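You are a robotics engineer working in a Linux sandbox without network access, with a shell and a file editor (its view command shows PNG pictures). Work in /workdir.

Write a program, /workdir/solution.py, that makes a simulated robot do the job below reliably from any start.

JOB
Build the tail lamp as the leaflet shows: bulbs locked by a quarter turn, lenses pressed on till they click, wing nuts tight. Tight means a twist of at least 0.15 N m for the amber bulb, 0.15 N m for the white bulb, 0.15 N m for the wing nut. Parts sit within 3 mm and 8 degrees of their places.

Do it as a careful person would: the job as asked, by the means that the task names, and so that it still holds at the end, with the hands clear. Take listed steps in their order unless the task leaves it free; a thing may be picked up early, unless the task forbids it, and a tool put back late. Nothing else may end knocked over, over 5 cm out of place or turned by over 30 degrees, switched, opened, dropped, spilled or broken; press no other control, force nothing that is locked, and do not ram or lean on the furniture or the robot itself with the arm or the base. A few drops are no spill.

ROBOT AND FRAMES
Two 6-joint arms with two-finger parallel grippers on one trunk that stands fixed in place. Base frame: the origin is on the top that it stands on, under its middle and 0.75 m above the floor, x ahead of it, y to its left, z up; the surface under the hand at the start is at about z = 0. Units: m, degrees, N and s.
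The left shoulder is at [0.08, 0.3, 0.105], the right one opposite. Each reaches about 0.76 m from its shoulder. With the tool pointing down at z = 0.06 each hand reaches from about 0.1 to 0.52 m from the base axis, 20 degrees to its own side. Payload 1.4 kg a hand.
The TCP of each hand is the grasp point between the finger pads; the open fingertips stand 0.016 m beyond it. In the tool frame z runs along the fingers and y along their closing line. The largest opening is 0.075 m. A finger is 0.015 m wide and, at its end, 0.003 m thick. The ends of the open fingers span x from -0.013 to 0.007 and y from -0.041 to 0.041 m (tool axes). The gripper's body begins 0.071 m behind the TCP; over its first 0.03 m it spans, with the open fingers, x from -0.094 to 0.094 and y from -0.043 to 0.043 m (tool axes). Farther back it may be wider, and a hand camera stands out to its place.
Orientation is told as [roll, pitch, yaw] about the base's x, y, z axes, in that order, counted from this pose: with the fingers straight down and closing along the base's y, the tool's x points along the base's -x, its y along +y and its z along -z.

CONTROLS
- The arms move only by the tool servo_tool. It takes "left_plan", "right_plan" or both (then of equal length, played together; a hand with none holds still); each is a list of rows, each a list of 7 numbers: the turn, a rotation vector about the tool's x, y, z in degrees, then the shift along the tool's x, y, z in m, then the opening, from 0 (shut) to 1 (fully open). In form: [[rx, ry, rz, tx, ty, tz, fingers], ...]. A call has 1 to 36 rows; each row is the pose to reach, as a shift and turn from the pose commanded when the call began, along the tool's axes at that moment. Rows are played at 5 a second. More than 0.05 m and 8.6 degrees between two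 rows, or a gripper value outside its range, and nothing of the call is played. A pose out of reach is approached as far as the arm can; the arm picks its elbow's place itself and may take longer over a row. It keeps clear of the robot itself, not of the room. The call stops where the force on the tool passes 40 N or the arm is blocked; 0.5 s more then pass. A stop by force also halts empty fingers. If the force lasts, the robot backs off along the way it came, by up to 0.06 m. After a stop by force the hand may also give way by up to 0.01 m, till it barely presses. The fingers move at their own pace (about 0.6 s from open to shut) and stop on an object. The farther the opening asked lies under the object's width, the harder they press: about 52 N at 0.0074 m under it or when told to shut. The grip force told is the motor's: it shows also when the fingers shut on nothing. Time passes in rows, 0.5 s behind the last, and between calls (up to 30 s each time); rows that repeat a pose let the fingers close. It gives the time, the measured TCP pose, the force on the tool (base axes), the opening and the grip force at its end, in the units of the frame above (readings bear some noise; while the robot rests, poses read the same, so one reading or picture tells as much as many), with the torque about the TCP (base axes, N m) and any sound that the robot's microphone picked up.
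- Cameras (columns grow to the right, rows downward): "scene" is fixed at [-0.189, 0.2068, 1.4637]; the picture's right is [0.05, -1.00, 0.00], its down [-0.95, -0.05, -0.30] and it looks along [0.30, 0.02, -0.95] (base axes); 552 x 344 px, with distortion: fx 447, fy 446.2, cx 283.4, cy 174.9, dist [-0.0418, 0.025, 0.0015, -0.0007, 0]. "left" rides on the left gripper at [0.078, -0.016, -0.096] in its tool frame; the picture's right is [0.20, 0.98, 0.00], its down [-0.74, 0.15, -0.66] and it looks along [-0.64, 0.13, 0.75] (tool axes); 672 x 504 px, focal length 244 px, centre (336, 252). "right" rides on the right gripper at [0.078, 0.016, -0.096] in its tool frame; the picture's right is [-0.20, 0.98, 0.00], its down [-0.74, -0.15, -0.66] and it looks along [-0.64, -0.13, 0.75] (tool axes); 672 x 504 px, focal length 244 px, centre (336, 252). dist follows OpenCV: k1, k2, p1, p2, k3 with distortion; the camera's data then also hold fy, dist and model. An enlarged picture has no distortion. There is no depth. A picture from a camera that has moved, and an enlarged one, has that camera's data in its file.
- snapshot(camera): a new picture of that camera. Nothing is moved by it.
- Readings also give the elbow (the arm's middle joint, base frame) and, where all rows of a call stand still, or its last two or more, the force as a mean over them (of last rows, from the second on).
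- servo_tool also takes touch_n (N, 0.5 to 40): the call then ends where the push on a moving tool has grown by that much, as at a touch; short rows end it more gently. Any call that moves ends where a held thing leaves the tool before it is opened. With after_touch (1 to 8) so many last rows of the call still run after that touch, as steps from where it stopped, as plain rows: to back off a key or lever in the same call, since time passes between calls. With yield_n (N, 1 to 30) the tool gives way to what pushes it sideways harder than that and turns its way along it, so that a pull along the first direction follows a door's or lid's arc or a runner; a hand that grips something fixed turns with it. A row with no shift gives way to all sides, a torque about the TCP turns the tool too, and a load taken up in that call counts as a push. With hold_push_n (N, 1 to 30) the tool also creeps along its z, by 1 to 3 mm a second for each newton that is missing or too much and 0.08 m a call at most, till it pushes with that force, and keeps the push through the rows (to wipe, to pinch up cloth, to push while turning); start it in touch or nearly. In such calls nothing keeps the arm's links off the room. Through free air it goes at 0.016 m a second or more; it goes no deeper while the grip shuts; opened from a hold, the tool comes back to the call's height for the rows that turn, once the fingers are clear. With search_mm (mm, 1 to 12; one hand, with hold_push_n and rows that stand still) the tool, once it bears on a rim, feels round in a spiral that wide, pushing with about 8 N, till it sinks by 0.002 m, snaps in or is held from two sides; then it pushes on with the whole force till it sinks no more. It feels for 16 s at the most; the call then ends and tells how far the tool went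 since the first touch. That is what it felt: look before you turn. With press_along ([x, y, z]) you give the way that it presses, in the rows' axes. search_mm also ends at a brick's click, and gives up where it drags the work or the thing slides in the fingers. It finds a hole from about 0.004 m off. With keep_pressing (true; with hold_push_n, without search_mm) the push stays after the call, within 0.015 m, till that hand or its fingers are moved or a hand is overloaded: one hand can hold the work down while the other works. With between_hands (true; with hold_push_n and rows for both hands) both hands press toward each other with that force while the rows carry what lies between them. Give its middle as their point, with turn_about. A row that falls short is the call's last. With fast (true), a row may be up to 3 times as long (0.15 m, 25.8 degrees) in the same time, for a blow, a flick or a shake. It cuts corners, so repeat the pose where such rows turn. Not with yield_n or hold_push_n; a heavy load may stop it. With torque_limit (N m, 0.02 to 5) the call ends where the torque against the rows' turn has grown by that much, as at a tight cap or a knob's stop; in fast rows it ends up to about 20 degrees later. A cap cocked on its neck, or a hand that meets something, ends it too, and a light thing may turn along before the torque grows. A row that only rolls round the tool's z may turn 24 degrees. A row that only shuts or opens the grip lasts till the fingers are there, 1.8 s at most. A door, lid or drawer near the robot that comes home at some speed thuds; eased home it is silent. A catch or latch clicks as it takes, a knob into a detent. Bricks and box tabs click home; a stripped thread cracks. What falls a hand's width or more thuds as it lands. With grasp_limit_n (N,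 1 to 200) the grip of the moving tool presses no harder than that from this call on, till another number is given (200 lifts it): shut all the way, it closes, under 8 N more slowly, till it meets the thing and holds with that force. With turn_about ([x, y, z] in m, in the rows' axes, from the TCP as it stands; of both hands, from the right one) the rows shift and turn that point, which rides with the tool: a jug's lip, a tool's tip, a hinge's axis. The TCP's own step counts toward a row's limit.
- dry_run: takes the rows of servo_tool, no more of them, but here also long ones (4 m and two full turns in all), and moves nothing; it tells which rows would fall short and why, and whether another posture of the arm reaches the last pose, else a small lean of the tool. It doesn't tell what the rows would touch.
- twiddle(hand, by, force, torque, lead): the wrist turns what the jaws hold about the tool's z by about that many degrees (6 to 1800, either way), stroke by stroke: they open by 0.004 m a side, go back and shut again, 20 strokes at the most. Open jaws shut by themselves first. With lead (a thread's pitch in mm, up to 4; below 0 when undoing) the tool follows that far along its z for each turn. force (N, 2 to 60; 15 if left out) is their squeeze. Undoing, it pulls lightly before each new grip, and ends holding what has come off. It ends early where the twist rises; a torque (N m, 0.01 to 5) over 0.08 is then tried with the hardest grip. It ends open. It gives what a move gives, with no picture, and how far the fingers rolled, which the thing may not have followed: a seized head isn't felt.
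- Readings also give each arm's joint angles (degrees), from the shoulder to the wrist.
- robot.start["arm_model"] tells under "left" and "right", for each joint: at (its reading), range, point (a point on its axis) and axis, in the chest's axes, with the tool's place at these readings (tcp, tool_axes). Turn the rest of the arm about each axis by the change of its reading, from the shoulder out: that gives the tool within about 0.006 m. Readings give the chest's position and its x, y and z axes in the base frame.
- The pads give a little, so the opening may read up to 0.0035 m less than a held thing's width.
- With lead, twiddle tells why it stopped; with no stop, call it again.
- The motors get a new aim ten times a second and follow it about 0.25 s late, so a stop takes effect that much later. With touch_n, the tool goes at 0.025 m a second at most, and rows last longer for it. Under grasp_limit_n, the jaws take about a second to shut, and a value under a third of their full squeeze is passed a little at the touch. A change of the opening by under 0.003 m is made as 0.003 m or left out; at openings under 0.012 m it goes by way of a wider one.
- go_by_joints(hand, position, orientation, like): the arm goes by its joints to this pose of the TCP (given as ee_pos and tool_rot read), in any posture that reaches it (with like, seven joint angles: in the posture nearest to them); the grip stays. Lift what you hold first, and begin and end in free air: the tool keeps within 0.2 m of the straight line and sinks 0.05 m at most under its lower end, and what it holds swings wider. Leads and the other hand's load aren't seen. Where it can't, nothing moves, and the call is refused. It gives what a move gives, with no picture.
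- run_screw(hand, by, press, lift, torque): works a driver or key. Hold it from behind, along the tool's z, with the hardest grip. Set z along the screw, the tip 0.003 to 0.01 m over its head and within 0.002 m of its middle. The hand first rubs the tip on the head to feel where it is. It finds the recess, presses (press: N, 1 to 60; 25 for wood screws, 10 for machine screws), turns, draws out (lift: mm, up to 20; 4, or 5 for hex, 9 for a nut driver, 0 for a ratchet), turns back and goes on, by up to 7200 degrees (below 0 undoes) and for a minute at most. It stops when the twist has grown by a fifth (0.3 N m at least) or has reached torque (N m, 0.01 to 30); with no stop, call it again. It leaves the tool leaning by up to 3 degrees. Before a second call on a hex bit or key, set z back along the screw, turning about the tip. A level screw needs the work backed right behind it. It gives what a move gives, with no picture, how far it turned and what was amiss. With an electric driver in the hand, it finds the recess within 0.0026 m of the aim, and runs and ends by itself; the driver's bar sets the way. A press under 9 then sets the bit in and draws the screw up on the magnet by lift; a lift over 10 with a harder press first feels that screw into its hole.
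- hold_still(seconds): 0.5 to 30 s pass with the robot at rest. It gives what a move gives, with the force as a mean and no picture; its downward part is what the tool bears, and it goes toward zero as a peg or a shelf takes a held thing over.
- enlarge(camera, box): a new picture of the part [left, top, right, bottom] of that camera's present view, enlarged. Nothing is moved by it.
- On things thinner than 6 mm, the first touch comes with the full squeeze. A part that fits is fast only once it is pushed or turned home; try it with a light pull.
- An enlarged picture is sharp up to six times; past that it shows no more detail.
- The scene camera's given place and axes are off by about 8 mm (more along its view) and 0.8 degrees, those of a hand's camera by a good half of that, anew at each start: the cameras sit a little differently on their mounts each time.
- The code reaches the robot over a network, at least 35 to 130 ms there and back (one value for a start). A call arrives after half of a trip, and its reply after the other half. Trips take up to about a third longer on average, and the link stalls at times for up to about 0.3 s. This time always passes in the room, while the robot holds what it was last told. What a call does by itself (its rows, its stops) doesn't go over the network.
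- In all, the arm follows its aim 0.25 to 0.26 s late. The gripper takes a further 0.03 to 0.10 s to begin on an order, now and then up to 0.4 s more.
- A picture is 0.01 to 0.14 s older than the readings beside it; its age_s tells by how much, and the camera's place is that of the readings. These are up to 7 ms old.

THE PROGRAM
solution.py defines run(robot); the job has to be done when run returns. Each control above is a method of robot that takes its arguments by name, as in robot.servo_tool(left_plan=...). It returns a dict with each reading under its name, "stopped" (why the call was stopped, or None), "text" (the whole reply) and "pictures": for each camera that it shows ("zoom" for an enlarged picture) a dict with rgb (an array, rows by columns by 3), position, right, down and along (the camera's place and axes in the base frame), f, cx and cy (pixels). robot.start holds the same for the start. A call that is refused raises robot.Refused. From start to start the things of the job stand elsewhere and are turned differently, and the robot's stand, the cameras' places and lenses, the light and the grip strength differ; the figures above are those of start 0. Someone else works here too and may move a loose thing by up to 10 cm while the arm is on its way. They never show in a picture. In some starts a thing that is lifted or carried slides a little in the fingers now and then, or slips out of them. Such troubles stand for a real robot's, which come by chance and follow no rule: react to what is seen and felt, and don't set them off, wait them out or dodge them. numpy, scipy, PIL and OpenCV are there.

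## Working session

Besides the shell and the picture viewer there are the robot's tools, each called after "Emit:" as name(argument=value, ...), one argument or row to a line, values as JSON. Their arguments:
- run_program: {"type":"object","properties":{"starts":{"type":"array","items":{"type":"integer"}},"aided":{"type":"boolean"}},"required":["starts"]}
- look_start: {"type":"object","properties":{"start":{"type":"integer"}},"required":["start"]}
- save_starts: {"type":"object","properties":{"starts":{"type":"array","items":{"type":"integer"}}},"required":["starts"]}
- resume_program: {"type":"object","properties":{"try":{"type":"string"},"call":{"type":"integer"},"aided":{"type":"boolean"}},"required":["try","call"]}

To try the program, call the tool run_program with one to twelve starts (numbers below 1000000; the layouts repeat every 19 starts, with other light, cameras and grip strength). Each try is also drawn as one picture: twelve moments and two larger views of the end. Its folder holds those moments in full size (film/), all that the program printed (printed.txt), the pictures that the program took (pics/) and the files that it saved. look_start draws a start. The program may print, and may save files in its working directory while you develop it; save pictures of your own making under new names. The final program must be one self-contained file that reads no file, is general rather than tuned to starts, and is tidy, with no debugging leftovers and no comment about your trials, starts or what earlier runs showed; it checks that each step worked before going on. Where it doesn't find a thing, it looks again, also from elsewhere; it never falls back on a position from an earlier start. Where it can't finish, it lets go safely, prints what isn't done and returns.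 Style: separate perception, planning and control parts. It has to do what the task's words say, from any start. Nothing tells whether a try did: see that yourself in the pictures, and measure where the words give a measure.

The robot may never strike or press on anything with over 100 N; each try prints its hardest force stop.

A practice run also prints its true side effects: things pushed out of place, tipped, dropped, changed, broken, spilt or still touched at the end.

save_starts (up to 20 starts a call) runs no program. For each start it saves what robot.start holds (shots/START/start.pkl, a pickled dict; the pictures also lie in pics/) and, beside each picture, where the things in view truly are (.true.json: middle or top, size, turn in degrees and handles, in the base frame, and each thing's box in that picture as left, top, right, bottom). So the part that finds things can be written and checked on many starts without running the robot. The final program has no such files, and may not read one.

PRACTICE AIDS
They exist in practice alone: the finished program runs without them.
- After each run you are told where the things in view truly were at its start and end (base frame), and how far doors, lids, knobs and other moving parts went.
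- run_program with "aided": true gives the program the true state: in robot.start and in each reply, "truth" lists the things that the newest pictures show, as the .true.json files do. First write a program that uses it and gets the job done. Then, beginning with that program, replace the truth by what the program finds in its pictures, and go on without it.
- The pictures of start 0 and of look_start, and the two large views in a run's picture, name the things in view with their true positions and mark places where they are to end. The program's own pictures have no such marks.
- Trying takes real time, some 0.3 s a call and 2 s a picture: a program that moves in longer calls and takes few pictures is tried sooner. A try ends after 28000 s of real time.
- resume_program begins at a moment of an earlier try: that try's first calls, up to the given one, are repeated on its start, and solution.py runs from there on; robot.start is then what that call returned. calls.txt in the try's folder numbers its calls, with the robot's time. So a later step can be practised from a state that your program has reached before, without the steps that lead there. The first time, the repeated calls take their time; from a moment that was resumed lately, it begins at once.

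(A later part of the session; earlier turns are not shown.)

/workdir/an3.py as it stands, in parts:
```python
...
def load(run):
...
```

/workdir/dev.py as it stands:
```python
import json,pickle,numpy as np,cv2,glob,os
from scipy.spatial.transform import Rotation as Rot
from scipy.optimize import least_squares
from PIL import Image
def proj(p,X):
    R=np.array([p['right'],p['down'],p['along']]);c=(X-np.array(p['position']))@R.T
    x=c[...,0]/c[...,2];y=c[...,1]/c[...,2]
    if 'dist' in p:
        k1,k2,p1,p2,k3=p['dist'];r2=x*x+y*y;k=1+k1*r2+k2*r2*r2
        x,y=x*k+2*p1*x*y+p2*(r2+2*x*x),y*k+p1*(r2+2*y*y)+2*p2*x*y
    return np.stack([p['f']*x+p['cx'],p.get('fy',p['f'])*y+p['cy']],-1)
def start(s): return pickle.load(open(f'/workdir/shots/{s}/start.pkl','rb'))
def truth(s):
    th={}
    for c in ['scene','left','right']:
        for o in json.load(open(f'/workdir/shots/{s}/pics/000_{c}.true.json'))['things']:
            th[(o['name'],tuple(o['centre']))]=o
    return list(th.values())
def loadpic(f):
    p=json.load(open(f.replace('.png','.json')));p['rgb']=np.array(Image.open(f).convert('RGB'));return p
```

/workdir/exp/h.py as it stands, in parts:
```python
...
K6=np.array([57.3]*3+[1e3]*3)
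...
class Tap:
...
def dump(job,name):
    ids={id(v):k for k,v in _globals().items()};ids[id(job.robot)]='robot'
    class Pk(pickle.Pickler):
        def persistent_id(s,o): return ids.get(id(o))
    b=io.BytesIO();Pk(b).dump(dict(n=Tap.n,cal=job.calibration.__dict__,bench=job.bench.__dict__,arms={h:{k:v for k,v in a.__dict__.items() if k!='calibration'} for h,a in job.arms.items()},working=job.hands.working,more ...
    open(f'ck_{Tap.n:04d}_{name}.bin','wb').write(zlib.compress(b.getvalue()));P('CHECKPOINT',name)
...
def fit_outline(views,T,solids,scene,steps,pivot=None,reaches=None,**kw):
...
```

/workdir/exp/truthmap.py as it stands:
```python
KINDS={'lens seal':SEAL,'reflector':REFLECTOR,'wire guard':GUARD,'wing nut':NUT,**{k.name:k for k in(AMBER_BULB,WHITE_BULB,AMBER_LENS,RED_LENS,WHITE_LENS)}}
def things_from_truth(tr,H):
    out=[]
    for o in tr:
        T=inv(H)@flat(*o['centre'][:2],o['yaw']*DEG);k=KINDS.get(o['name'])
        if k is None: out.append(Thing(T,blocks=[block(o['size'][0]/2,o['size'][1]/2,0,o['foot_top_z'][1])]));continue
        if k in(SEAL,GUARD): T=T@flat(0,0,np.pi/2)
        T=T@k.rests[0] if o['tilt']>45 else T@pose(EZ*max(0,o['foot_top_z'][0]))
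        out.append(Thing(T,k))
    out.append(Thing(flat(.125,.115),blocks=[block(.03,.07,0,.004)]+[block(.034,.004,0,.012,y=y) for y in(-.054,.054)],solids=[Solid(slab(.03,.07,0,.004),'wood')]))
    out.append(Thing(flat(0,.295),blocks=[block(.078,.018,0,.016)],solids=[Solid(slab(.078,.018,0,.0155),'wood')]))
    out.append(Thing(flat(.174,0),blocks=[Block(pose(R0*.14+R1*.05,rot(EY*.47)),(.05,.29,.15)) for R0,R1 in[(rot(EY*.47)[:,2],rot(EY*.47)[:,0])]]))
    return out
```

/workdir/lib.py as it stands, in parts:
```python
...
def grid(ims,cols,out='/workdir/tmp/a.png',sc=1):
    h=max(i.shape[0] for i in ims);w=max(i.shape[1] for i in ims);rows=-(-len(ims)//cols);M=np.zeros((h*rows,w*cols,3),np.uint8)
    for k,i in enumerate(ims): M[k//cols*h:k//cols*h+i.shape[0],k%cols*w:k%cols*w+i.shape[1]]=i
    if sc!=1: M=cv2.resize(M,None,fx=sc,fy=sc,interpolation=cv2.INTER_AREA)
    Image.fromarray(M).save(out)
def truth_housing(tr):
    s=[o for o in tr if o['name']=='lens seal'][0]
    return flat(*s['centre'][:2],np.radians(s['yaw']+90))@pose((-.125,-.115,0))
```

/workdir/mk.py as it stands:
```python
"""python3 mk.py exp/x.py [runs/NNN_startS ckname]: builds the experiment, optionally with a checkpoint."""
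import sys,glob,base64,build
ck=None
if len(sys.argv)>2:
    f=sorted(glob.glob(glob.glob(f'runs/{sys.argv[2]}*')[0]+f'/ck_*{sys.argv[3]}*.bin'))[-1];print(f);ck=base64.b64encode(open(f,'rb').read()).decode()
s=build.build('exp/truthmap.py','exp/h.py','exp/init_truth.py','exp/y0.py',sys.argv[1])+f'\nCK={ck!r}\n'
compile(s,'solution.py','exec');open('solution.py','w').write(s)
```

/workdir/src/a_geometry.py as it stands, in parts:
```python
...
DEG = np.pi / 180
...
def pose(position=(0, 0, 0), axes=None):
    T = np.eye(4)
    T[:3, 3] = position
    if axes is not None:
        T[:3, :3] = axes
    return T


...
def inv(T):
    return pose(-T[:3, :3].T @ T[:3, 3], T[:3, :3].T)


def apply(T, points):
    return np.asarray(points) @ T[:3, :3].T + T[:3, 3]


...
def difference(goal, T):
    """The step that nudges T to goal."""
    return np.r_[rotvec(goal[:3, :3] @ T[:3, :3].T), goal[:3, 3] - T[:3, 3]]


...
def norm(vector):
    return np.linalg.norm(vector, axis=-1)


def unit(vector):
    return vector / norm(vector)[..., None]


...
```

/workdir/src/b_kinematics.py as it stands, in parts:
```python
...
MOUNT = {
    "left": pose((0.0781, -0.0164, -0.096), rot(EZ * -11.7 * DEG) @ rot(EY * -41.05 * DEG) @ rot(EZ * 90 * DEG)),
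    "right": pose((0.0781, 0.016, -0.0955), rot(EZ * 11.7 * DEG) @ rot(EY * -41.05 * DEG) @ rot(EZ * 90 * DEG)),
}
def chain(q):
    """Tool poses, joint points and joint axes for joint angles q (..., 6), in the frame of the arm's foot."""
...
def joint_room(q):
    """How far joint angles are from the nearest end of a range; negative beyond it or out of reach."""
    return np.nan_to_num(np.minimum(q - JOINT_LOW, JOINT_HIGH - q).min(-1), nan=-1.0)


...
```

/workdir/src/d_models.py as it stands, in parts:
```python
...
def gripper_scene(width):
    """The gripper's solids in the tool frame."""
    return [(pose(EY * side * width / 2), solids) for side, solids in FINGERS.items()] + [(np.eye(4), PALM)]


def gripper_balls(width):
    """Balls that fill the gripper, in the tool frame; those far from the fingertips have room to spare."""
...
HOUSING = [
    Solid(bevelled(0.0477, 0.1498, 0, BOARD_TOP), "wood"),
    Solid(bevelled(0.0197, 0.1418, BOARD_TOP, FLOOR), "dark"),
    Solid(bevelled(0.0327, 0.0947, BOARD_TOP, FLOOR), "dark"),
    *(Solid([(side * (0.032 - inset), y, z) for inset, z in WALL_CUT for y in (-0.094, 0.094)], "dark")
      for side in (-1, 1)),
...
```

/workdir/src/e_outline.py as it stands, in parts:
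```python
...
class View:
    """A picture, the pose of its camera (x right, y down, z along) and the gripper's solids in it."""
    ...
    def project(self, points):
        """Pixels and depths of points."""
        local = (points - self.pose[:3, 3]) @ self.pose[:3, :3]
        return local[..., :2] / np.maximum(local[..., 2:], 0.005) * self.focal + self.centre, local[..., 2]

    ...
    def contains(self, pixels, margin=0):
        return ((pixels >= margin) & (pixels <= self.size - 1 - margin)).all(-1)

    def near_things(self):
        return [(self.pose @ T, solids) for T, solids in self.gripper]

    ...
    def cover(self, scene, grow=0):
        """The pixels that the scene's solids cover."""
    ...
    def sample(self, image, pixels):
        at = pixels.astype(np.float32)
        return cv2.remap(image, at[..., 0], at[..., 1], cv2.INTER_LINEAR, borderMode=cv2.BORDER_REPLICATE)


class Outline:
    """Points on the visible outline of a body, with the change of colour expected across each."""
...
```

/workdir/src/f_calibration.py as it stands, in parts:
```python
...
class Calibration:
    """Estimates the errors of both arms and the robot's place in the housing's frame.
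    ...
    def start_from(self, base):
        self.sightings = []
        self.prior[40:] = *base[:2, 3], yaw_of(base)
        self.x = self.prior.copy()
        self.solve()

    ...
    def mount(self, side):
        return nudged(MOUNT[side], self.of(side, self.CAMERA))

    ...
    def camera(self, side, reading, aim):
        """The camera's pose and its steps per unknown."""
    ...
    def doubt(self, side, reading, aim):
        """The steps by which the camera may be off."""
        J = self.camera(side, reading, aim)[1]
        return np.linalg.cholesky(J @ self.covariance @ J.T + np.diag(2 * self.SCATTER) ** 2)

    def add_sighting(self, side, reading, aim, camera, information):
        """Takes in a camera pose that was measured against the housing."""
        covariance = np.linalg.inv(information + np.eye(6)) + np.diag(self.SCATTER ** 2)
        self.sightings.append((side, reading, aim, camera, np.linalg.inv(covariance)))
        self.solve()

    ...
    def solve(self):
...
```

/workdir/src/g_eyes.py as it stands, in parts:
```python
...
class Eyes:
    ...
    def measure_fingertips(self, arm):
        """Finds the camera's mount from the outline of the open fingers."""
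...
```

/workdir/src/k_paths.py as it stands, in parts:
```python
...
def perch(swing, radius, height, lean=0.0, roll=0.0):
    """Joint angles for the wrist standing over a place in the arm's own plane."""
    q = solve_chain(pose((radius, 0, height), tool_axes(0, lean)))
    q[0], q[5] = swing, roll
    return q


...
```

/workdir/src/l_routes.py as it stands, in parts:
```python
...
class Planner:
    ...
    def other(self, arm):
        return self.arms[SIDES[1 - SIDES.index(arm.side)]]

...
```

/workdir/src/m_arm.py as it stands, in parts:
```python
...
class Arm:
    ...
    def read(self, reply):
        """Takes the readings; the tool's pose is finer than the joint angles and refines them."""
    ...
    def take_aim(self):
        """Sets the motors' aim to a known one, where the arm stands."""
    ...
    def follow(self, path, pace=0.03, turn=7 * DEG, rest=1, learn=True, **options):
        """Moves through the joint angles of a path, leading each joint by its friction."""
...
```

View /workdir/tmp/a.png

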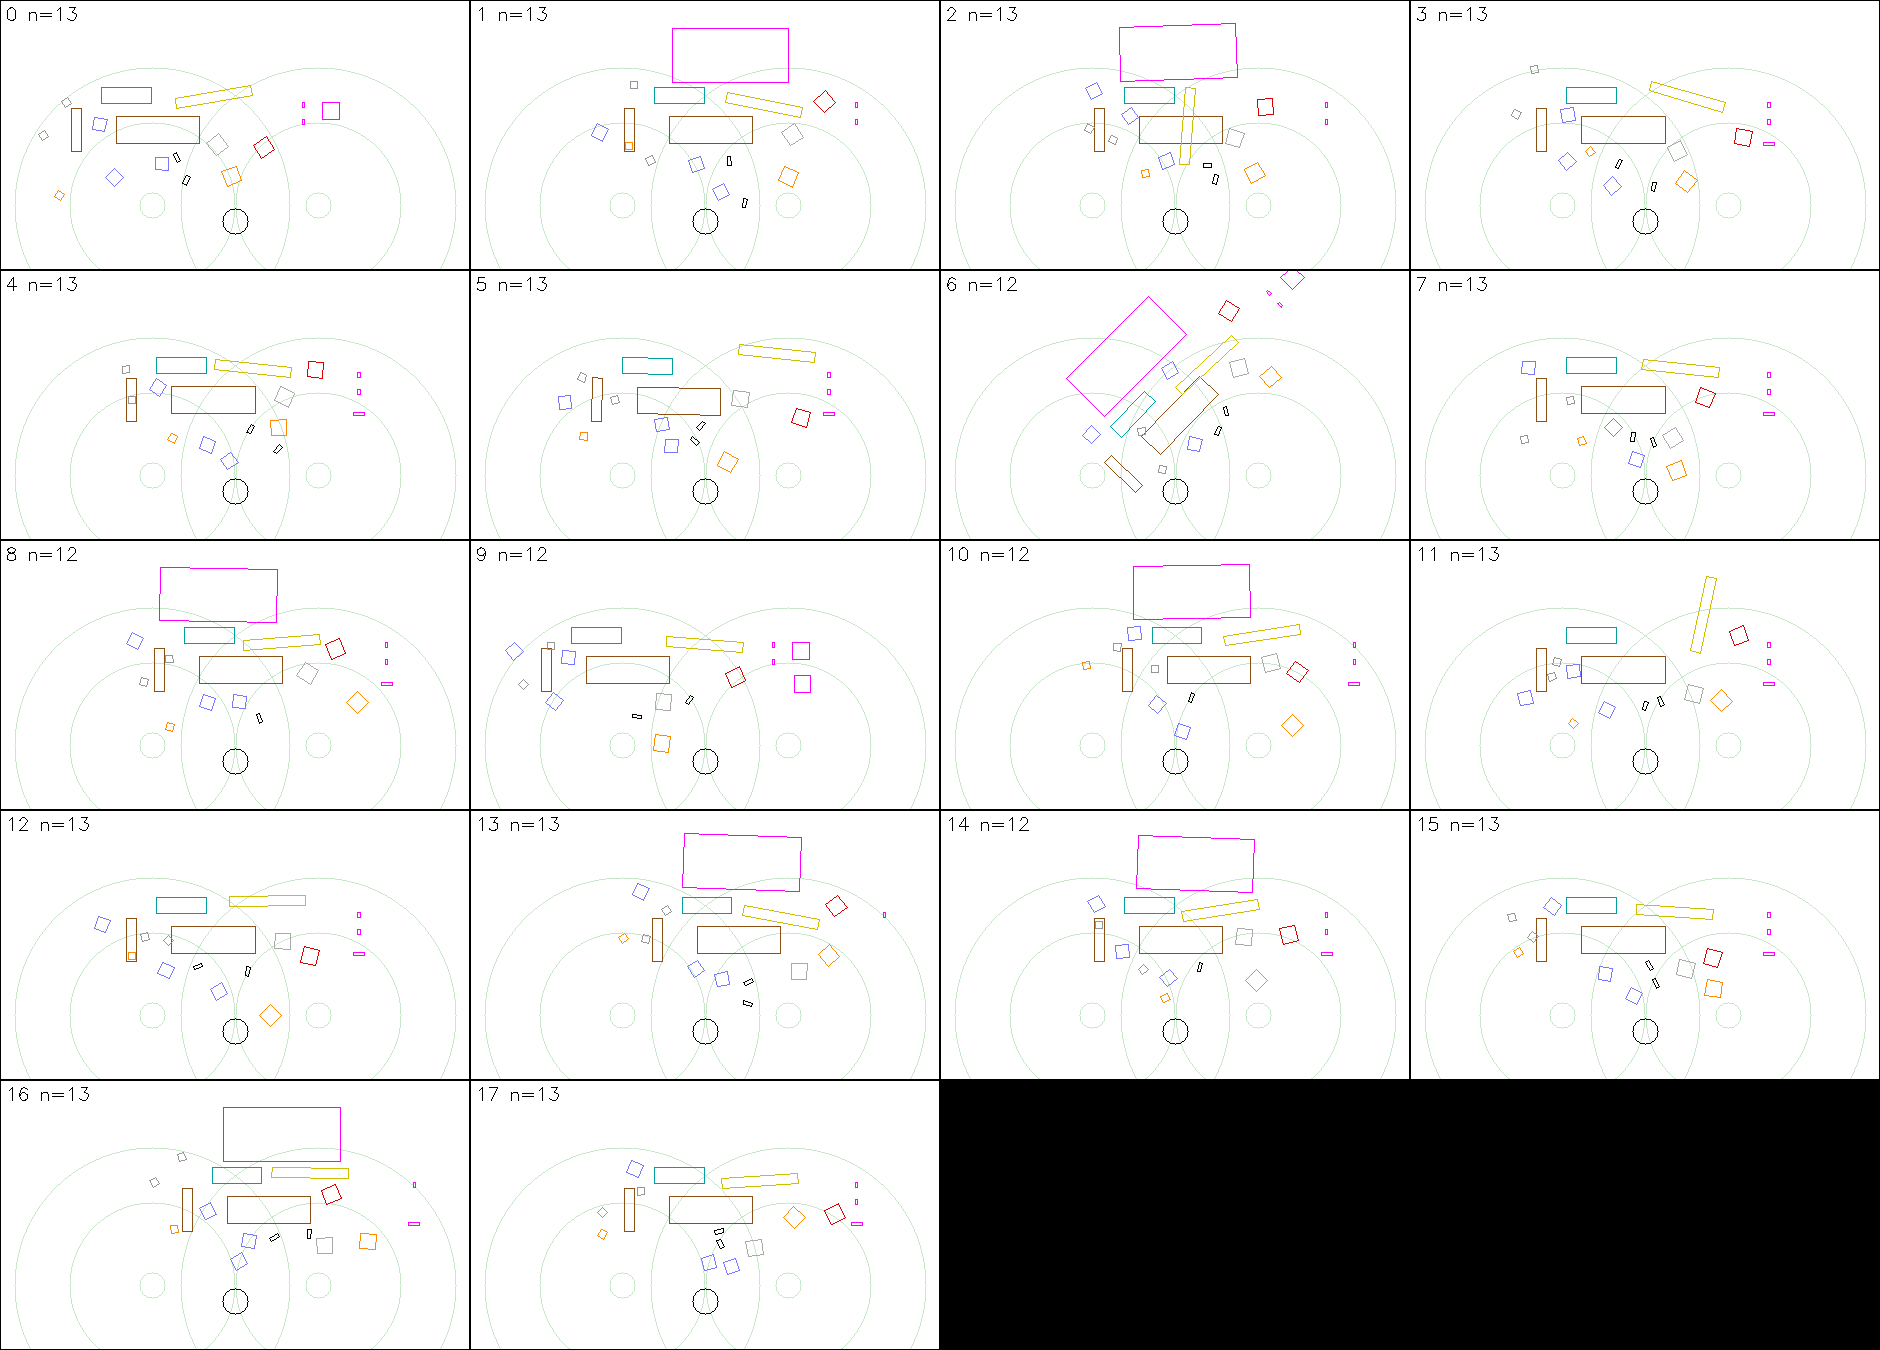

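```bash
cd /workdir && cat > t20.py <<'E'
from lib import *
for lean in(0,10,20,30):
    for r in(.14,.18,.22):
        zs=[z for z in np.arange(.1,.4,.005) if joint_room(perch(0,r,z,lean*DEG,0))>4*DEG]
        z=max(zs);q=perch(0,r,z,lean*DEG,90*DEG);T=chain(q)[0];C=T@MOUNT['left'];B=apply(T,gripper_balls(.075)[:,:3]);print(lean,r,round(z,3),q/DEG,'cam',C[:3,3],C[:3,2],'rmax',norm(B[:,:2]).max().round(3),'zmin',B[:,2].min().round(3))
print(chain(np.array([0,25,77,79,0,0])*DEG)[0][:3,3])
E
python3 t20.py
```

```text
0 0.14 0.145 [  0.   -19.09 115.86  83.24  -0.    90.  ] cam [0.17 0.12 0.24] [ 0.13 -0.64 -0.75] rmax 0.239 zmin 0.131
0 0.18 0.155 [  0.   -10.13 106.98  83.14  -0.    90.  ] cam [0.21 0.12 0.25] [ 0.13 -0.64 -0.75] rmax 0.277 zmin 0.141
0 0.22 0.16 [ 0.   -1.37 98.   83.36 -0.   90.  ] cam [0.25 0.12 0.26] [ 0.13 -0.64 -0.75] rmax 0.316 zmin 0.146
10 0.14 0.17 [  0.   -26.93 113.67  83.26  -0.    90.  ] cam [0.15 0.12 0.27] [ 0.26 -0.64 -0.72] rmax 0.229 zmin 0.157
10 0.18 0.185 [  0.   -17.63 104.66  82.96  -0.    90.  ] cam [0.19 0.12 0.28] [ 0.26 -0.64 -0.72] rmax 0.268 zmin 0.172
10 0.22 0.195 [ 0.   -8.66 95.55 83.11 -0.   90.  ] cam [0.23 0.12 0.29] [ 0.26 -0.64 -0.72] rmax 0.308 zmin 0.182
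20 0.14 0.2 [  0.   -33.36 109.93  83.43  -0.    90.  ] cam [0.13 0.12 0.3 ] [ 0.38 -0.64 -0.66] rmax 0.228 zmin 0.188
20 0.18 0.22 [  0.   -23.64 100.55  83.09  -0.    90.  ] cam [0.17 0.12 0.32] [ 0.38 -0.64 -0.66] rmax 0.267 zmin 0.208
20 0.22 0.235 [  0.   -14.33  90.97  83.36  -0.    90.  ] cam [0.21 0.12 0.33] [ 0.38 -0.64 -0.66] rmax 0.307 zmin 0.223
30 0.14 0.235 [  0.   -38.13 104.73  83.4   -0.    90.  ] cam [0.12 0.12 0.33] [ 0.49 -0.64 -0.59] rmax 0.224 zmin 0.225
30 0.18 0.26 [  0.   -27.9   94.69  83.21  -0.    90.  ] cam [0.16 0.12 0.36] [ 0.49 -0.64 -0.59] rmax 0.263 zmin 0.25
30 0.22 0.28 [  0.   -18.04  84.18  83.87  -0.    90.  ] cam [0.2  0.12 0.38] [ 0.49 -0.64 -0.59] rmax 0.303 zmin 0.27
[0.34 0.   0.11]
```

```bash
cd /workdir && cat > exp/s1.py <<'E'
def experiment(job):
    DRAW[0]=False;V=[];t0=time.time();tr=list(job.robot.start.get('truth',[]))
    def keep(arm,tag):
        r=job.robot.snapshot(camera=arm.side);p=r['pictures'][arm.side]
        V.append(dict(tag=tag,side=arm.side,reading=arm.reading,aim=arm.aim,width=arm.width,jpg=cv2.imencode('.jpg',p['rgb'],[1,97])[1],f=p['f'],cx=p['cx'],cy=p['cy'],truth=r.get('truth',[]),other=job.planner.other(arm).reading))
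    for a in job.arms.values():
        keep(a,'start');a.take_aim();a.follow([perch(0,.17,.195,15*DEG)])
    for h,arm in job.arms.items():
        o=1 if h=='left' else -1
        for roll,swings in((90,(-55,-25,5,35,65,95)),(-90,(70,40,10,-20,-50))):
            for sw in swings:
                arm.follow([perch(o*sw*DEG,.17,.195,15*DEG,o*roll*DEG)],.045,8*DEG,rest=1);keep(arm,'sweep')
        arm.follow([perch(o*50*DEG,.17,.195,15*DEG)],.045,8*DEG)
        job.eyes.measure_fingertips(arm)
    pickle.dump(dict(views=V,truth=tr,tips=job.calibration.fingertips),open('survey.pkl','wb'));print('wall',round(t0)%10000,round(time.time())%10000,Tap.clock)
E
python3 mk.py exp/s1.py
```

```text
(no output)
```

Emit:
run_program(
  starts=[0,2,6,13,12,9],
  aided=true,
)

```text
start 0: the program ran to its end; ended at 72 s after 58 calls; force stops 0; side effects: none; picture: runs/029_start0/film.png
truly, at the start (base frame, m): lens seal middle [0.455, 0.395, 0.014], turned -90.0 degrees; reflector middle [0.351, 0.49, 0.007], turned -100.0 degrees; reflector middle [0.21, 0.266, 0.007], turned 179.0 degrees; reflector middle [0.16, 0.436, 0.007], turned 134.0 degrees; wire guard middle [0.451, 0.079, 0.032], turned -80.0 degrees; amber bulb middle [0.094, 0.636, 0.011], turned 148.0 degrees; white bulb middle [0.311, 0.694, 0.011], turned 123.0 degrees; white bulb middle [0.43, 0.61, 0.011], turned 125.0 degrees; amber lens middle [0.164, 0.014, 0.026], turned 111.0 degrees; red lens middle [0.268, -0.103, 0.026], turned -57.0 degrees; white lens middle [0.278, 0.065, 0.026], turned -52.0 degrees; wing nut middle [0.231, 0.211, 0.007], turned -154.0 degrees; wing nut middle [0.149, 0.177, 0.007], turned -26.0 degrees; slider block middle [0.42, -0.245,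 0.009], turned -90.0 degrees; boot band middle [0.4, -0.345, 0.005], turned -90.0 degrees; slider block middle [0.36, -0.245, 0.009], turned -90.0 degrees
truly, at the end (base frame, m): lens seal middle [0.455, 0.395, 0.014], turned -90.0 degrees; reflector middle [0.351, 0.49, 0.007], turned -100.0 degrees; reflector middle [0.21, 0.266, 0.007], turned 179.0 degrees; reflector middle [0.16, 0.436, 0.007], turned 134.0 degrees; wire guard middle [0.451, 0.079, 0.032], turned -80.0 degrees; amber bulb middle [0.094, 0.636, 0.011], turned 148.0 degrees; white bulb middle [0.311, 0.694, 0.011], turned 123.0 degrees; white bulb middle [0.43, 0.61, 0.011], turned 125.0 degrees; amber lens middle [0.164, 0.014, 0.026], turned 111.0 degrees; red lens middle [0.268, -0.103, 0.026], turned -57.0 degrees; white lens middle [0.278, 0.065, 0.026], turned -52.0 degrees; wing nut middle [0.231, 0.211, 0.007], turned -154.0 degrees; wing nut middle [0.149, 0.177, 0.007], turned -26.0 degrees; rubber boot middle [0.28, -0.35, 0.025], turned -90.0 degrees; cross pin middle [0.281, -0.245, 0.015], turned -90.0 degrees; boot band middle [0.4, -0.345, 0.005], turned -90.0 degrees
wall 4551 4615 72.3

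start 2: the program ran to its end; ended at 67 s after 58 calls; force stops 0; side effects: none; picture: runs/029_start2/film.png
truly, at the start (base frame, m): lens seal middle [0.455, 0.095, 0.014], turned -90.0 degrees; reflector middle [0.472, 0.294, 0.007], turned -152.0 degrees; reflector middle [0.219, 0.032, 0.007], turned -160.0 degrees; reflector middle [0.382, 0.165, 0.007], turned 124.0 degrees; wire guard middle [0.344, -0.043, 0.032], turned 176.0 degrees; amber bulb middle [0.174, 0.108, 0.011], turned -84.0 degrees; white bulb middle [0.336, 0.311, 0.011], turned 62.0 degrees; white bulb middle [0.295, 0.225, 0.011], turned 157.0 degrees; amber lens middle [0.177, -0.285, 0.026], turned 30.0 degrees; red lens middle [0.414, -0.324, 0.026], turned 3.0 degrees; white lens middle [0.301, -0.213, 0.026], turned 164.0 degrees; wing nut middle [0.203, -0.115, 0.007], turned -90.0 degrees; wing nut middle [0.153, -0.144, 0.007], turned 166.0 degrees; slider block middle [0.42, -0.545, 0.009], turned -90.0 degrees; slider block middle [0.36, -0.545, 0.009], turned -90.0 degrees; tail lamp leaflet middle [0.61, -0.009, 0.133], turned -88.0 degrees
truly, at the end (base frame, m): lens seal middle [0.455, 0.095, 0.014], turned -90.0 degrees; reflector middle [0.472, 0.294, 0.007], turned -152.0 degrees; reflector middle [0.219, 0.032, 0.007], turned -160.0 degrees; reflector middle [0.382, 0.165, 0.007], turned 124.0 degrees; wire guard middle [0.344, -0.043, 0.032], turned 176.0 degrees; amber bulb middle [0.174, 0.108, 0.011], turned -84.0 degrees; white bulb middle [0.336, 0.311, 0.011], turned 62.0 degrees; white bulb middle [0.295, 0.225, 0.011], turned 157.0 degrees; red lens middle [0.414, -0.324, 0.026], turned 3.0 degrees; white lens middle [0.301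, -0.213, 0.026], turned 164.0 degrees; wing nut middle [0.203, -0.115, 0.007], turned -90.0 degrees; wing nut middle [0.153, -0.144, 0.007], turned 166.0 degrees; cross pin middle [0.281, -0.545, 0.015], turned -90.0 degrees; slider block middle [0.36, -0.545, 0.009], turned -90.0 degrees; rubber boot middle [0.28, -0.65, 0.025], turned -90.0 degrees; boot band middle [0.4, -0.645, 0.005], turned -90.0 degrees
wall 4566 4627 67.4

start 6: the program ran to its end; ended at 70 s after 58 calls; force stops 0; side effects: none; picture: runs/029_start6/film.png
truly, at the start (base frame, m): lens seal middle [0.279, 0.154, 0.014], turned -44.0 degrees; reflector middle [0.171, -0.069, 0.007], turned 170.0 degrees; reflector middle [0.205, 0.304, 0.007], turned 47.0 degrees; reflector middle [0.437, 0.021, 0.007], turned 30.0 degrees; wire guard middle [0.457, -0.113, 0.032], turned 133.0 degrees; white bulb middle [0.081, 0.046, 0.011], turned -99.0 degrees; white bulb middle [0.218, 0.122, 0.011], turned 6.0 degrees; amber lens middle [0.414, -0.343, 0.026], turned 131.0 degrees; red lens middle [0.653, -0.192, 0.026], turned 149.0 degrees; white lens middle [0.445, -0.23, 0.026], turned -165.0 degrees; wing nut middle [0.219, -0.154, 0.007], turned -22.0 degrees; wing nut middle [0.291, -0.182, 0.007], turned -167.0 degrees; tail lamp leaflet middle [0.488, 0.177, 0.133], turned -45.0 degrees; slider block middle [0.675, -0.378, 0.009], turned -45.0 degrees; slider block middle [0.718, -0.336, 0.009], turned -45.0 degrees; boot band middle [0.774, -0.421, 0.005], turned -45.0 degrees
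truly, at the end (base frame, m): lens seal middle [0.279, 0.154, 0.014], turned -44.0 degrees; reflector middle [0.171, -0.069, 0.007], turned 170.0 degrees; reflector middle [0.205, 0.304, 0.007], turned 47.0 degrees; reflector middle [0.437, 0.021, 0.007], turned 30.0 degrees; wire guard middle [0.457, -0.113, 0.032], turned 133.0 degrees; amber bulb middle [0.136, -0.013, 0.011], turned -55.0 degrees; white bulb middle [0.081, 0.046, 0.011], turned -99.0 degrees; white bulb middle [0.218, 0.122, 0.011], turned 6.0 degrees; amber lens middle [0.414, -0.343, 0.026], turned 131.0 degrees; red lens middle [0.653, -0.192, 0.026], turned 149.0 degrees; white lens middle [0.445, -0.23, 0.026], turned -165.0 degrees; wing nut middle [0.219, -0.154, 0.007], turned -22.0 degrees; wing nut middle [0.291, -0.182, 0.007], turned -167.0 degrees; tail lamp leaflet middle [0.488, 0.177, 0.133], turned -45.0 degrees
wall 4550 4615 69.6

start 13: the program ran to its end; ended at 71 s after 58 calls; force stops 0; side effects: none; picture: runs/029_start13/film.png
truly, at the start (base frame, m): lens seal middle [0.455, -0.005, 0.014], turned -90.0 degrees; reflector middle [0.227, 0.035, 0.007], turned -147.0 degrees; reflector middle [0.505, 0.234, 0.007], turned 65.0 degrees; reflector middle [0.19, -0.06, 0.007], turned -78.0 degrees; wire guard middle [0.412, -0.271, 0.032], turned -101.0 degrees; amber bulb middle [0.338, 0.297, 0.011], turned 37.0 degrees; white bulb middle [0.336, 0.214, 0.011], turned 165.0 degrees; white bulb middle [0.438, 0.142, 0.011], turned -56.0 degrees; amber lens middle [0.275, -0.445, 0.026], turned -48.0 degrees; red lens middle [0.454, -0.471, 0.026], turned -54.0 degrees; white lens middle [0.217, -0.338, 0.026], turned 89.0 degrees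; wing nut middle [0.179, -0.155, 0.007], turned 115.0 degrees; wing nut middle [0.101, -0.152, 0.007], turned -105.0 degrees; tail lamp leaflet middle [0.61, -0.131, 0.133], turned -92.0 degrees; slider block middle [0.42, -0.645, 0.009], turned -90.0 degrees
truly, at the end (base frame, m): lens seal middle [0.455, -0.005, 0.014], turned -90.0 degrees; reflector middle [0.227, 0.035, 0.007], turned -147.0 degrees; reflector middle [0.505, 0.234, 0.007], turned 65.0 degrees; reflector middle [0.19, -0.06, 0.007], turned -78.0 degrees; wire guard middle [0.412, -0.271, 0.032], turned -101.0 degrees; amber bulb middle [0.338, 0.297, 0.011], turned 37.0 degrees; white bulb middle [0.336, 0.214, 0.011], turned 165.0 degrees; white bulb middle [0.438, 0.142, 0.011], turned -56.0 degrees; amber lens middle [0.275, -0.445, 0.026], turned -48.0 degrees; red lens middle [0.454, -0.471, 0.026], turned -54.0 degrees; white lens middle [0.217, -0.338, 0.026], turned 89.0 degrees; wing nut middle [0.179, -0.155, 0.007], turned 115.0 degrees; wing nut middle [0.101, -0.152, 0.007], turned -105.0 degrees; cross pin middle [0.281, -0.645, 0.015], turned -90.0 degrees; slider block middle [0.36, -0.645, 0.009], turned -90.0 degrees; slider block middle [0.42, -0.645, 0.009], turned -90.0 degrees
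wall 4550 4611 70.6

start 12: the program ran to its end; ended at 68 s after 58 calls; force stops 0; side effects: none; picture: runs/029_start12/film.png
truly, at the start (base frame, m): lens seal middle [0.455, 0.195, 0.014], turned -90.0 degrees; reflector middle [0.221, 0.251, 0.007], turned 155.0 degrees; reflector middle [0.387, 0.481, 0.007], turned 69.0 degrees; reflector middle [0.145, 0.06, 0.007], turned -150.0 degrees; wire guard middle [0.471, -0.115, 0.032], turned -89.0 degrees; amber bulb middle [0.274, 0.375, 0.027], turned -90.0 degrees; white bulb middle [0.329, 0.242, 0.011], turned -41.0 degrees; white bulb middle [0.341, 0.328, 0.011], turned 106.0 degrees; amber lens middle [0.057, -0.126, 0.026], turned -135.0 degrees; red lens middle [0.272, -0.268, 0.026], turned -14.0 degrees; white lens middle [0.327, -0.17, 0.026], turned -91.0 degrees; wing nut middle [0.236, 0.136, 0.007], turned 109.0 degrees; wing nut middle [0.217, -0.044, 0.007], turned 168.0 degrees; slider block middle [0.42, -0.445, 0.009], turned -90.0 degrees; slider block middle [0.36, -0.445, 0.009], turned -90.0 degrees; cross pin middle [0.281, -0.445, 0.015], turned -90.0 degrees
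truly, at the end (base frame, m): lens seal middle [0.455, 0.195, 0.014], turned -90.0 degrees; reflector middle [0.221, 0.251, 0.007], turned 155.0 degrees; reflector middle [0.387, 0.481, 0.007], turned 69.0 degrees; reflector middle [0.145, 0.06, 0.007], turned -150.0 degrees; wire guard middle [0.471, -0.115, 0.032], turned -89.0 degrees; amber bulb middle [0.274, 0.375, 0.027], turned -90.0 degrees; white bulb middle [0.329, 0.242, 0.011], turned -41.0 degrees; white bulb middle [0.341, 0.328, 0.011], turned 106.0 degrees; amber lens middle [0.057, -0.126, 0.026], turned -135.0 degrees; red lens middle [0.272, -0.268, 0.026], turned -14.0 degrees; white lens middle [0.327, -0.17, 0.026], turned -91.0 degrees; wing nut middle [0.236, 0.136, 0.007], turned 109.0 degrees; wing nut middle [0.217, -0.044, 0.007], turned 168.0 degrees; cross pin middle [0.281, -0.445, 0.015], turned -90.0 degrees; rubber boot middle [0.28, -0.55, 0.025], turned -90.0 degrees; slider block middle [0.36, -0.445, 0.009], turned -90.0 degrees
wall 4551 4610 67.6

start 9: the program ran to its end; ended at 68 s after 58 calls; force stops 0; side effects: none; picture: runs/029_start9/film.png
truly, at the start (base frame, m): lens seal middle [0.455, 0.395, 0.014], turned -90.0 degrees; reflector middle [0.399, 0.69, 0.007], turned 41.0 degrees; reflector middle [0.376, 0.495, 0.007], turned -3.0 degrees; reflector middle [0.217, 0.545, 0.007], turned 52.0 degrees; wire guard middle [0.423, 0.004, 0.032], turned 86.0 degrees; white bulb middle [0.28, 0.656, 0.011], turned 135.0 degrees; white bulb middle [0.417, 0.558, 0.011], turned 177.0 degrees; amber lens middle [0.066, 0.157, 0.026], turned -98.0 degrees; red lens middle [0.306, -0.107, 0.026], turned -66.0 degrees; white lens middle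 [0.216, 0.152, 0.026], turned -3.0 degrees; wing nut middle [0.163, 0.248, 0.007], turned 84.0 degrees; wing nut middle [0.223, 0.058, 0.007], turned -34.0 degrees; slider block middle [0.42, -0.245, 0.009], turned -90.0 degrees; boot band middle [0.4, -0.345, 0.005], turned -90.0 degrees; slider block middle [0.36, -0.245, 0.009], turned -90.0 degrees; rubber boot middle [0.28, -0.35, 0.025], turned -90.0 degrees
truly, at the end (base frame, m): lens seal middle [0.455, 0.395, 0.014], turned -90.0 degrees; reflector middle [0.399, 0.69, 0.007], turned 41.0 degrees; reflector middle [0.376, 0.495, 0.007], turned -3.0 degrees; reflector middle [0.217, 0.545, 0.007], turned 52.0 degrees; wire guard middle [0.423, 0.004, 0.032], turned 86.0 degrees; amber bulb middle [0.137, 0.389, 0.011], turned -91.0 degrees; white bulb middle [0.417, 0.558, 0.011], turned 177.0 degrees; amber lens middle [0.066, 0.157, 0.026], turned -98.0 degrees; red lens middle [0.306, -0.107, 0.026], turned -66.0 degrees; white lens middle [0.216, 0.152, 0.026], turned -3.0 degrees; wing nut middle [0.163, 0.248, 0.007], turned 84.0 degrees; wing nut middle [0.223, 0.058, 0.007], turned -34.0 degrees; rubber boot middle [0.28, -0.35, 0.025], turned -90.0 degrees; cross pin middle [0.281, -0.245, 0.015], turned -90.0 degrees; boot band middle [0.4, -0.345, 0.005], turned -90.0 degrees; slider block middle [0.42, -0.245, 0.009], turned -90.0 degrees
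wall 4566 4625 67.9
```

```bash
cd /workdir; tail -qn1 runs/029*/out.txt
```

```text
  58   72.3 END real 64 cpu 0 {'snapshot': [24.0, 24.0, 0.0], 'go_by_joints': [2.0, 1.0, 2.0], 'servo_tool': [30.0, 37.0, 70.0], 'enlarge': [2.0, 2.0, 0.0]}
  58   67.6 END real 59 cpu 1 {'snapshot': [24.0, 22.0, 0.0], 'go_by_joints': [2.0, 1.0, 2.0], 'servo_tool': [30.0, 34.0, 66.0], 'enlarge': [2.0, 2.0, 0.0]}
  58   70.6 END real 60 cpu 1 {'snapshot': [24.0, 22.0, 0.0], 'go_by_joints': [2.0, 1.0, 2.0], 'servo_tool': [30.0, 36.0, 69.0], 'enlarge': [2.0, 2.0, 0.0]}
  58   67.4 END real 61 cpu 1 {'snapshot': [24.0, 24.0, 0.0], 'go_by_joints': [2.0, 1.0, 2.0], 'servo_tool': [30.0, 34.0, 66.0], 'enlarge': [2.0, 2.0, 0.0]}
  58   69.6 END real 64 cpu 1 {'snapshot': [24.0, 24.0, 0.0], 'go_by_joints': [2.0, 1.0, 2.0], 'servo_tool': [30.0, 37.0, 68.0], 'enlarge': [2.0, 2.0, 0.0]}
  58   67.9 END real 59 cpu 1 {'snapshot': [24.0, 21.0, 0.0], 'go_by_joints': [2.0, 1.0, 2.0], 'servo_tool': [30.0, 35.0, 66.0], 'enlarge': [2.0, 1.0, 0.0]}
```

```bash
cd /workdir
cat > sv.py <<'E'
from lib import *
exec(open('/workdir/exp/truthmap.py').read())
FEET={"left": np.array((0.06, 0.3, 0)), "right": np.array((0.06, -0.3, 0))}
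def survey(s):
    d=pickle.load(open(sorted(glob.glob(f'/workdir/runs/*_start{s}/survey.pkl'))[-1],'rb'))
    for v in d['views']: v['rgb']=cv2.imdecode(v['jpg'],1)
    th={}
    for o in d['truth']+[o for v in d['views'] for o in v['truth']]: th[(o['name'],tuple(o['centre']))]=o
    d['truth']=list(th.values());return d
E
python3 - <<'E'
from sv import *
d=survey(13);grid([v['rgb'] for v in d['views']],6,sc=.48)
E
```

```text
(no output)
```

View /workdir/tmp/a.png

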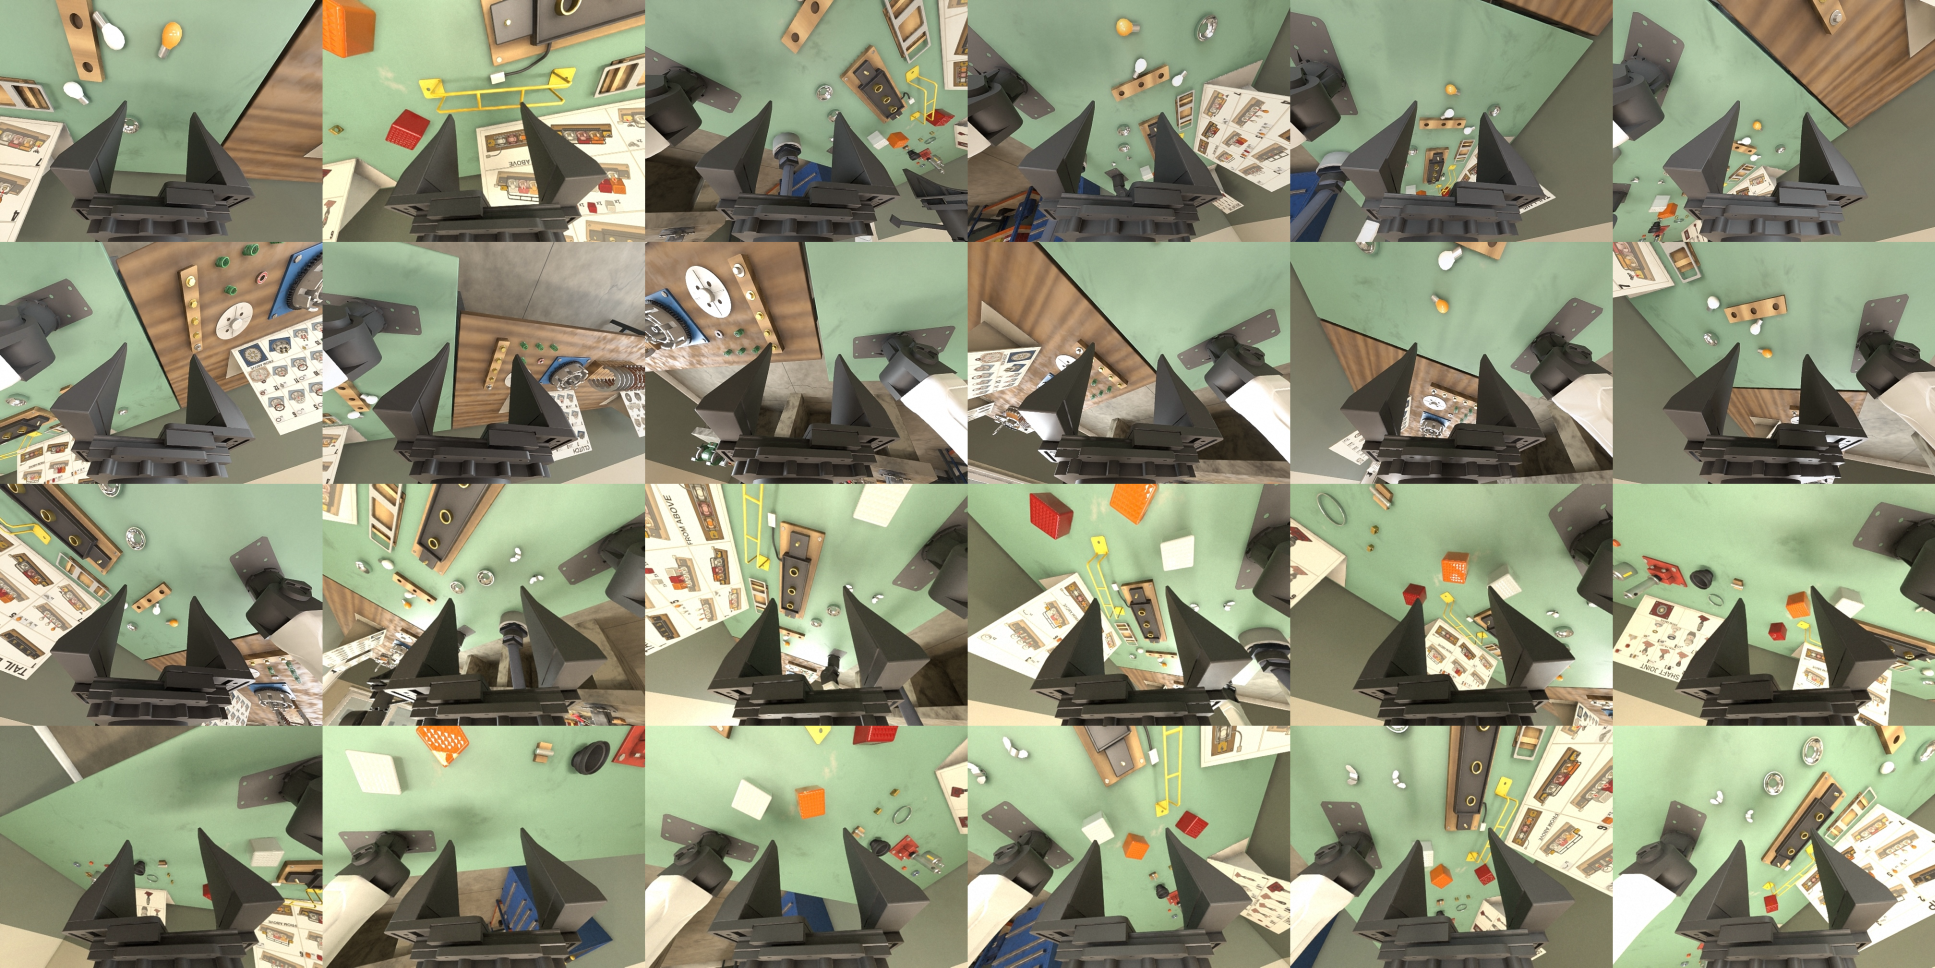

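```bash
cd /workdir && cat >> sv.py <<'E'
def mkview(cal,v):
    m=cal.mount(v['side']);return View(v,cal.camera(v['side'],v['reading'],v['aim'])[0],[(inv(m)@T,so) for T,so in gripper_scene(v['width'])])
def calibrated(s,verbose=False):
    d=survey(s);cal=Calibration(FEET);H=truth_housing(d['truth']);cal.start_from(inv(H));cal.fingertips=d['tips'];cal.solve()
    def seen(v):
        w=mkview(cal,v);return len(Outline(w,np.eye(4),HOUSING,[],5).points)
    for v in sorted(d['views'],key=seen,reverse=True):
        if seen(v)<60: continue
        w=mkview(cal,v);f=fit_outline([w],np.eye(4),HOUSING,[],1.3*cal.doubt(v['side'],v['reading'],v['aim']),w.pose[:3,3])
        if verbose: print(v['side'],f.count,round(f.score,2),f.step*K6)
        if f.score>.45 and f.count*f.score>50: cal.add_sighting(v['side'],v['reading'],v['aim'],inv(f.pose)@w.pose,f.information)
    return d,cal,H
E
cat > t21.py <<'E'
from sv import *
import warnings;warnings.simplefilter('ignore')
ims=[]
for s in map(int,sys.argv[1:]):
    t=time.time();d,cal,H=calibrated(s,s==13);print(s,time.time()-t,len(cal.sightings),difference(cal.base,inv(H))*K6)
    xs,ys=np.arange(.35,-.35,-.002),np.arange(.55,-.65,-.002);P=np.stack(np.broadcast_arrays(xs[:,None],ys[None],.01),-1);L=[]
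    for v in d['views']:
        w=mkview(cal,v);px,z=w.project(P);cov=w.cover(w.near_things(),8).astype(np.float32);ray=unit(P-w.pose[:3,3])
        ok=w.contains(px)&(z>.05)&(w.sample(cov,px)<.01)&(ray[...,2]<-.42);c=w.sample(w.rgb,px);c[~ok]=np.nan;L.append(c)
    M=np.nan_to_num(np.nanmedian(L,0)).astype(np.uint8)
    for o in d['truth']:
        p=apply(inv(H),o['centre']);cv2.circle(M,(int((.55-p[1])/.002),int((.35-p[0])/.002)),1,(255,0,255),-1)
    ims.append(M)
grid(ims,2,sc=1.5)
E
python3 t21.py 13 6 2 9
```

```text
right 246 0.88 [-0.18 -2.14  2.18 -7.49 -0.82  1.39]
right 217 0.86 [ 0.48  0.76 -0.16 -1.33 -5.76 -1.04]
right 220 0.96 [-0.28 -0.18  0.06 -0.16  1.22 -1.37]
right 211 0.84 [ 0.23 -0.   -0.04  0.89 -0.6  -1.03]
right 211 0.91 [ 0.08  0.13  0.13 -0.61  0.67 -0.16]
left 223 0.95 [-3.65 -0.38  4.71  6.18 -9.62 12.79]
left 191 0.92 [ 0.36  0.18  0.24 -1.99 -1.45  0.92]
right 152 0.83 [-0.02 -0.21  0.1   0.62  0.27 -0.3 ]
right 128 0.93 [-0.06  0.06 -0.05 -0.59  0.16 -0.25]
right 107 0.79 [ 0.04 -0.12 -0.04  0.42  0.19  0.27]
left 111 0.94 [ 0.17 -0.2   0.05  1.69  0.08 -0.82]
13 0.631103515625 11 [ 0.    0.   -0.42  6.66 -2.98  0.  ]
6 0.6393318176269531 10 [ 0.    0.    0.84 -4.42 15.18  0.  ]
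2 0.8857991695404053 14 [ 0.    0.   -0.6  12.22  0.72  0.  ]
9 0.6492805480957031 12 [ 0.    0.   -0.64  8.04  1.59  0.  ]
```

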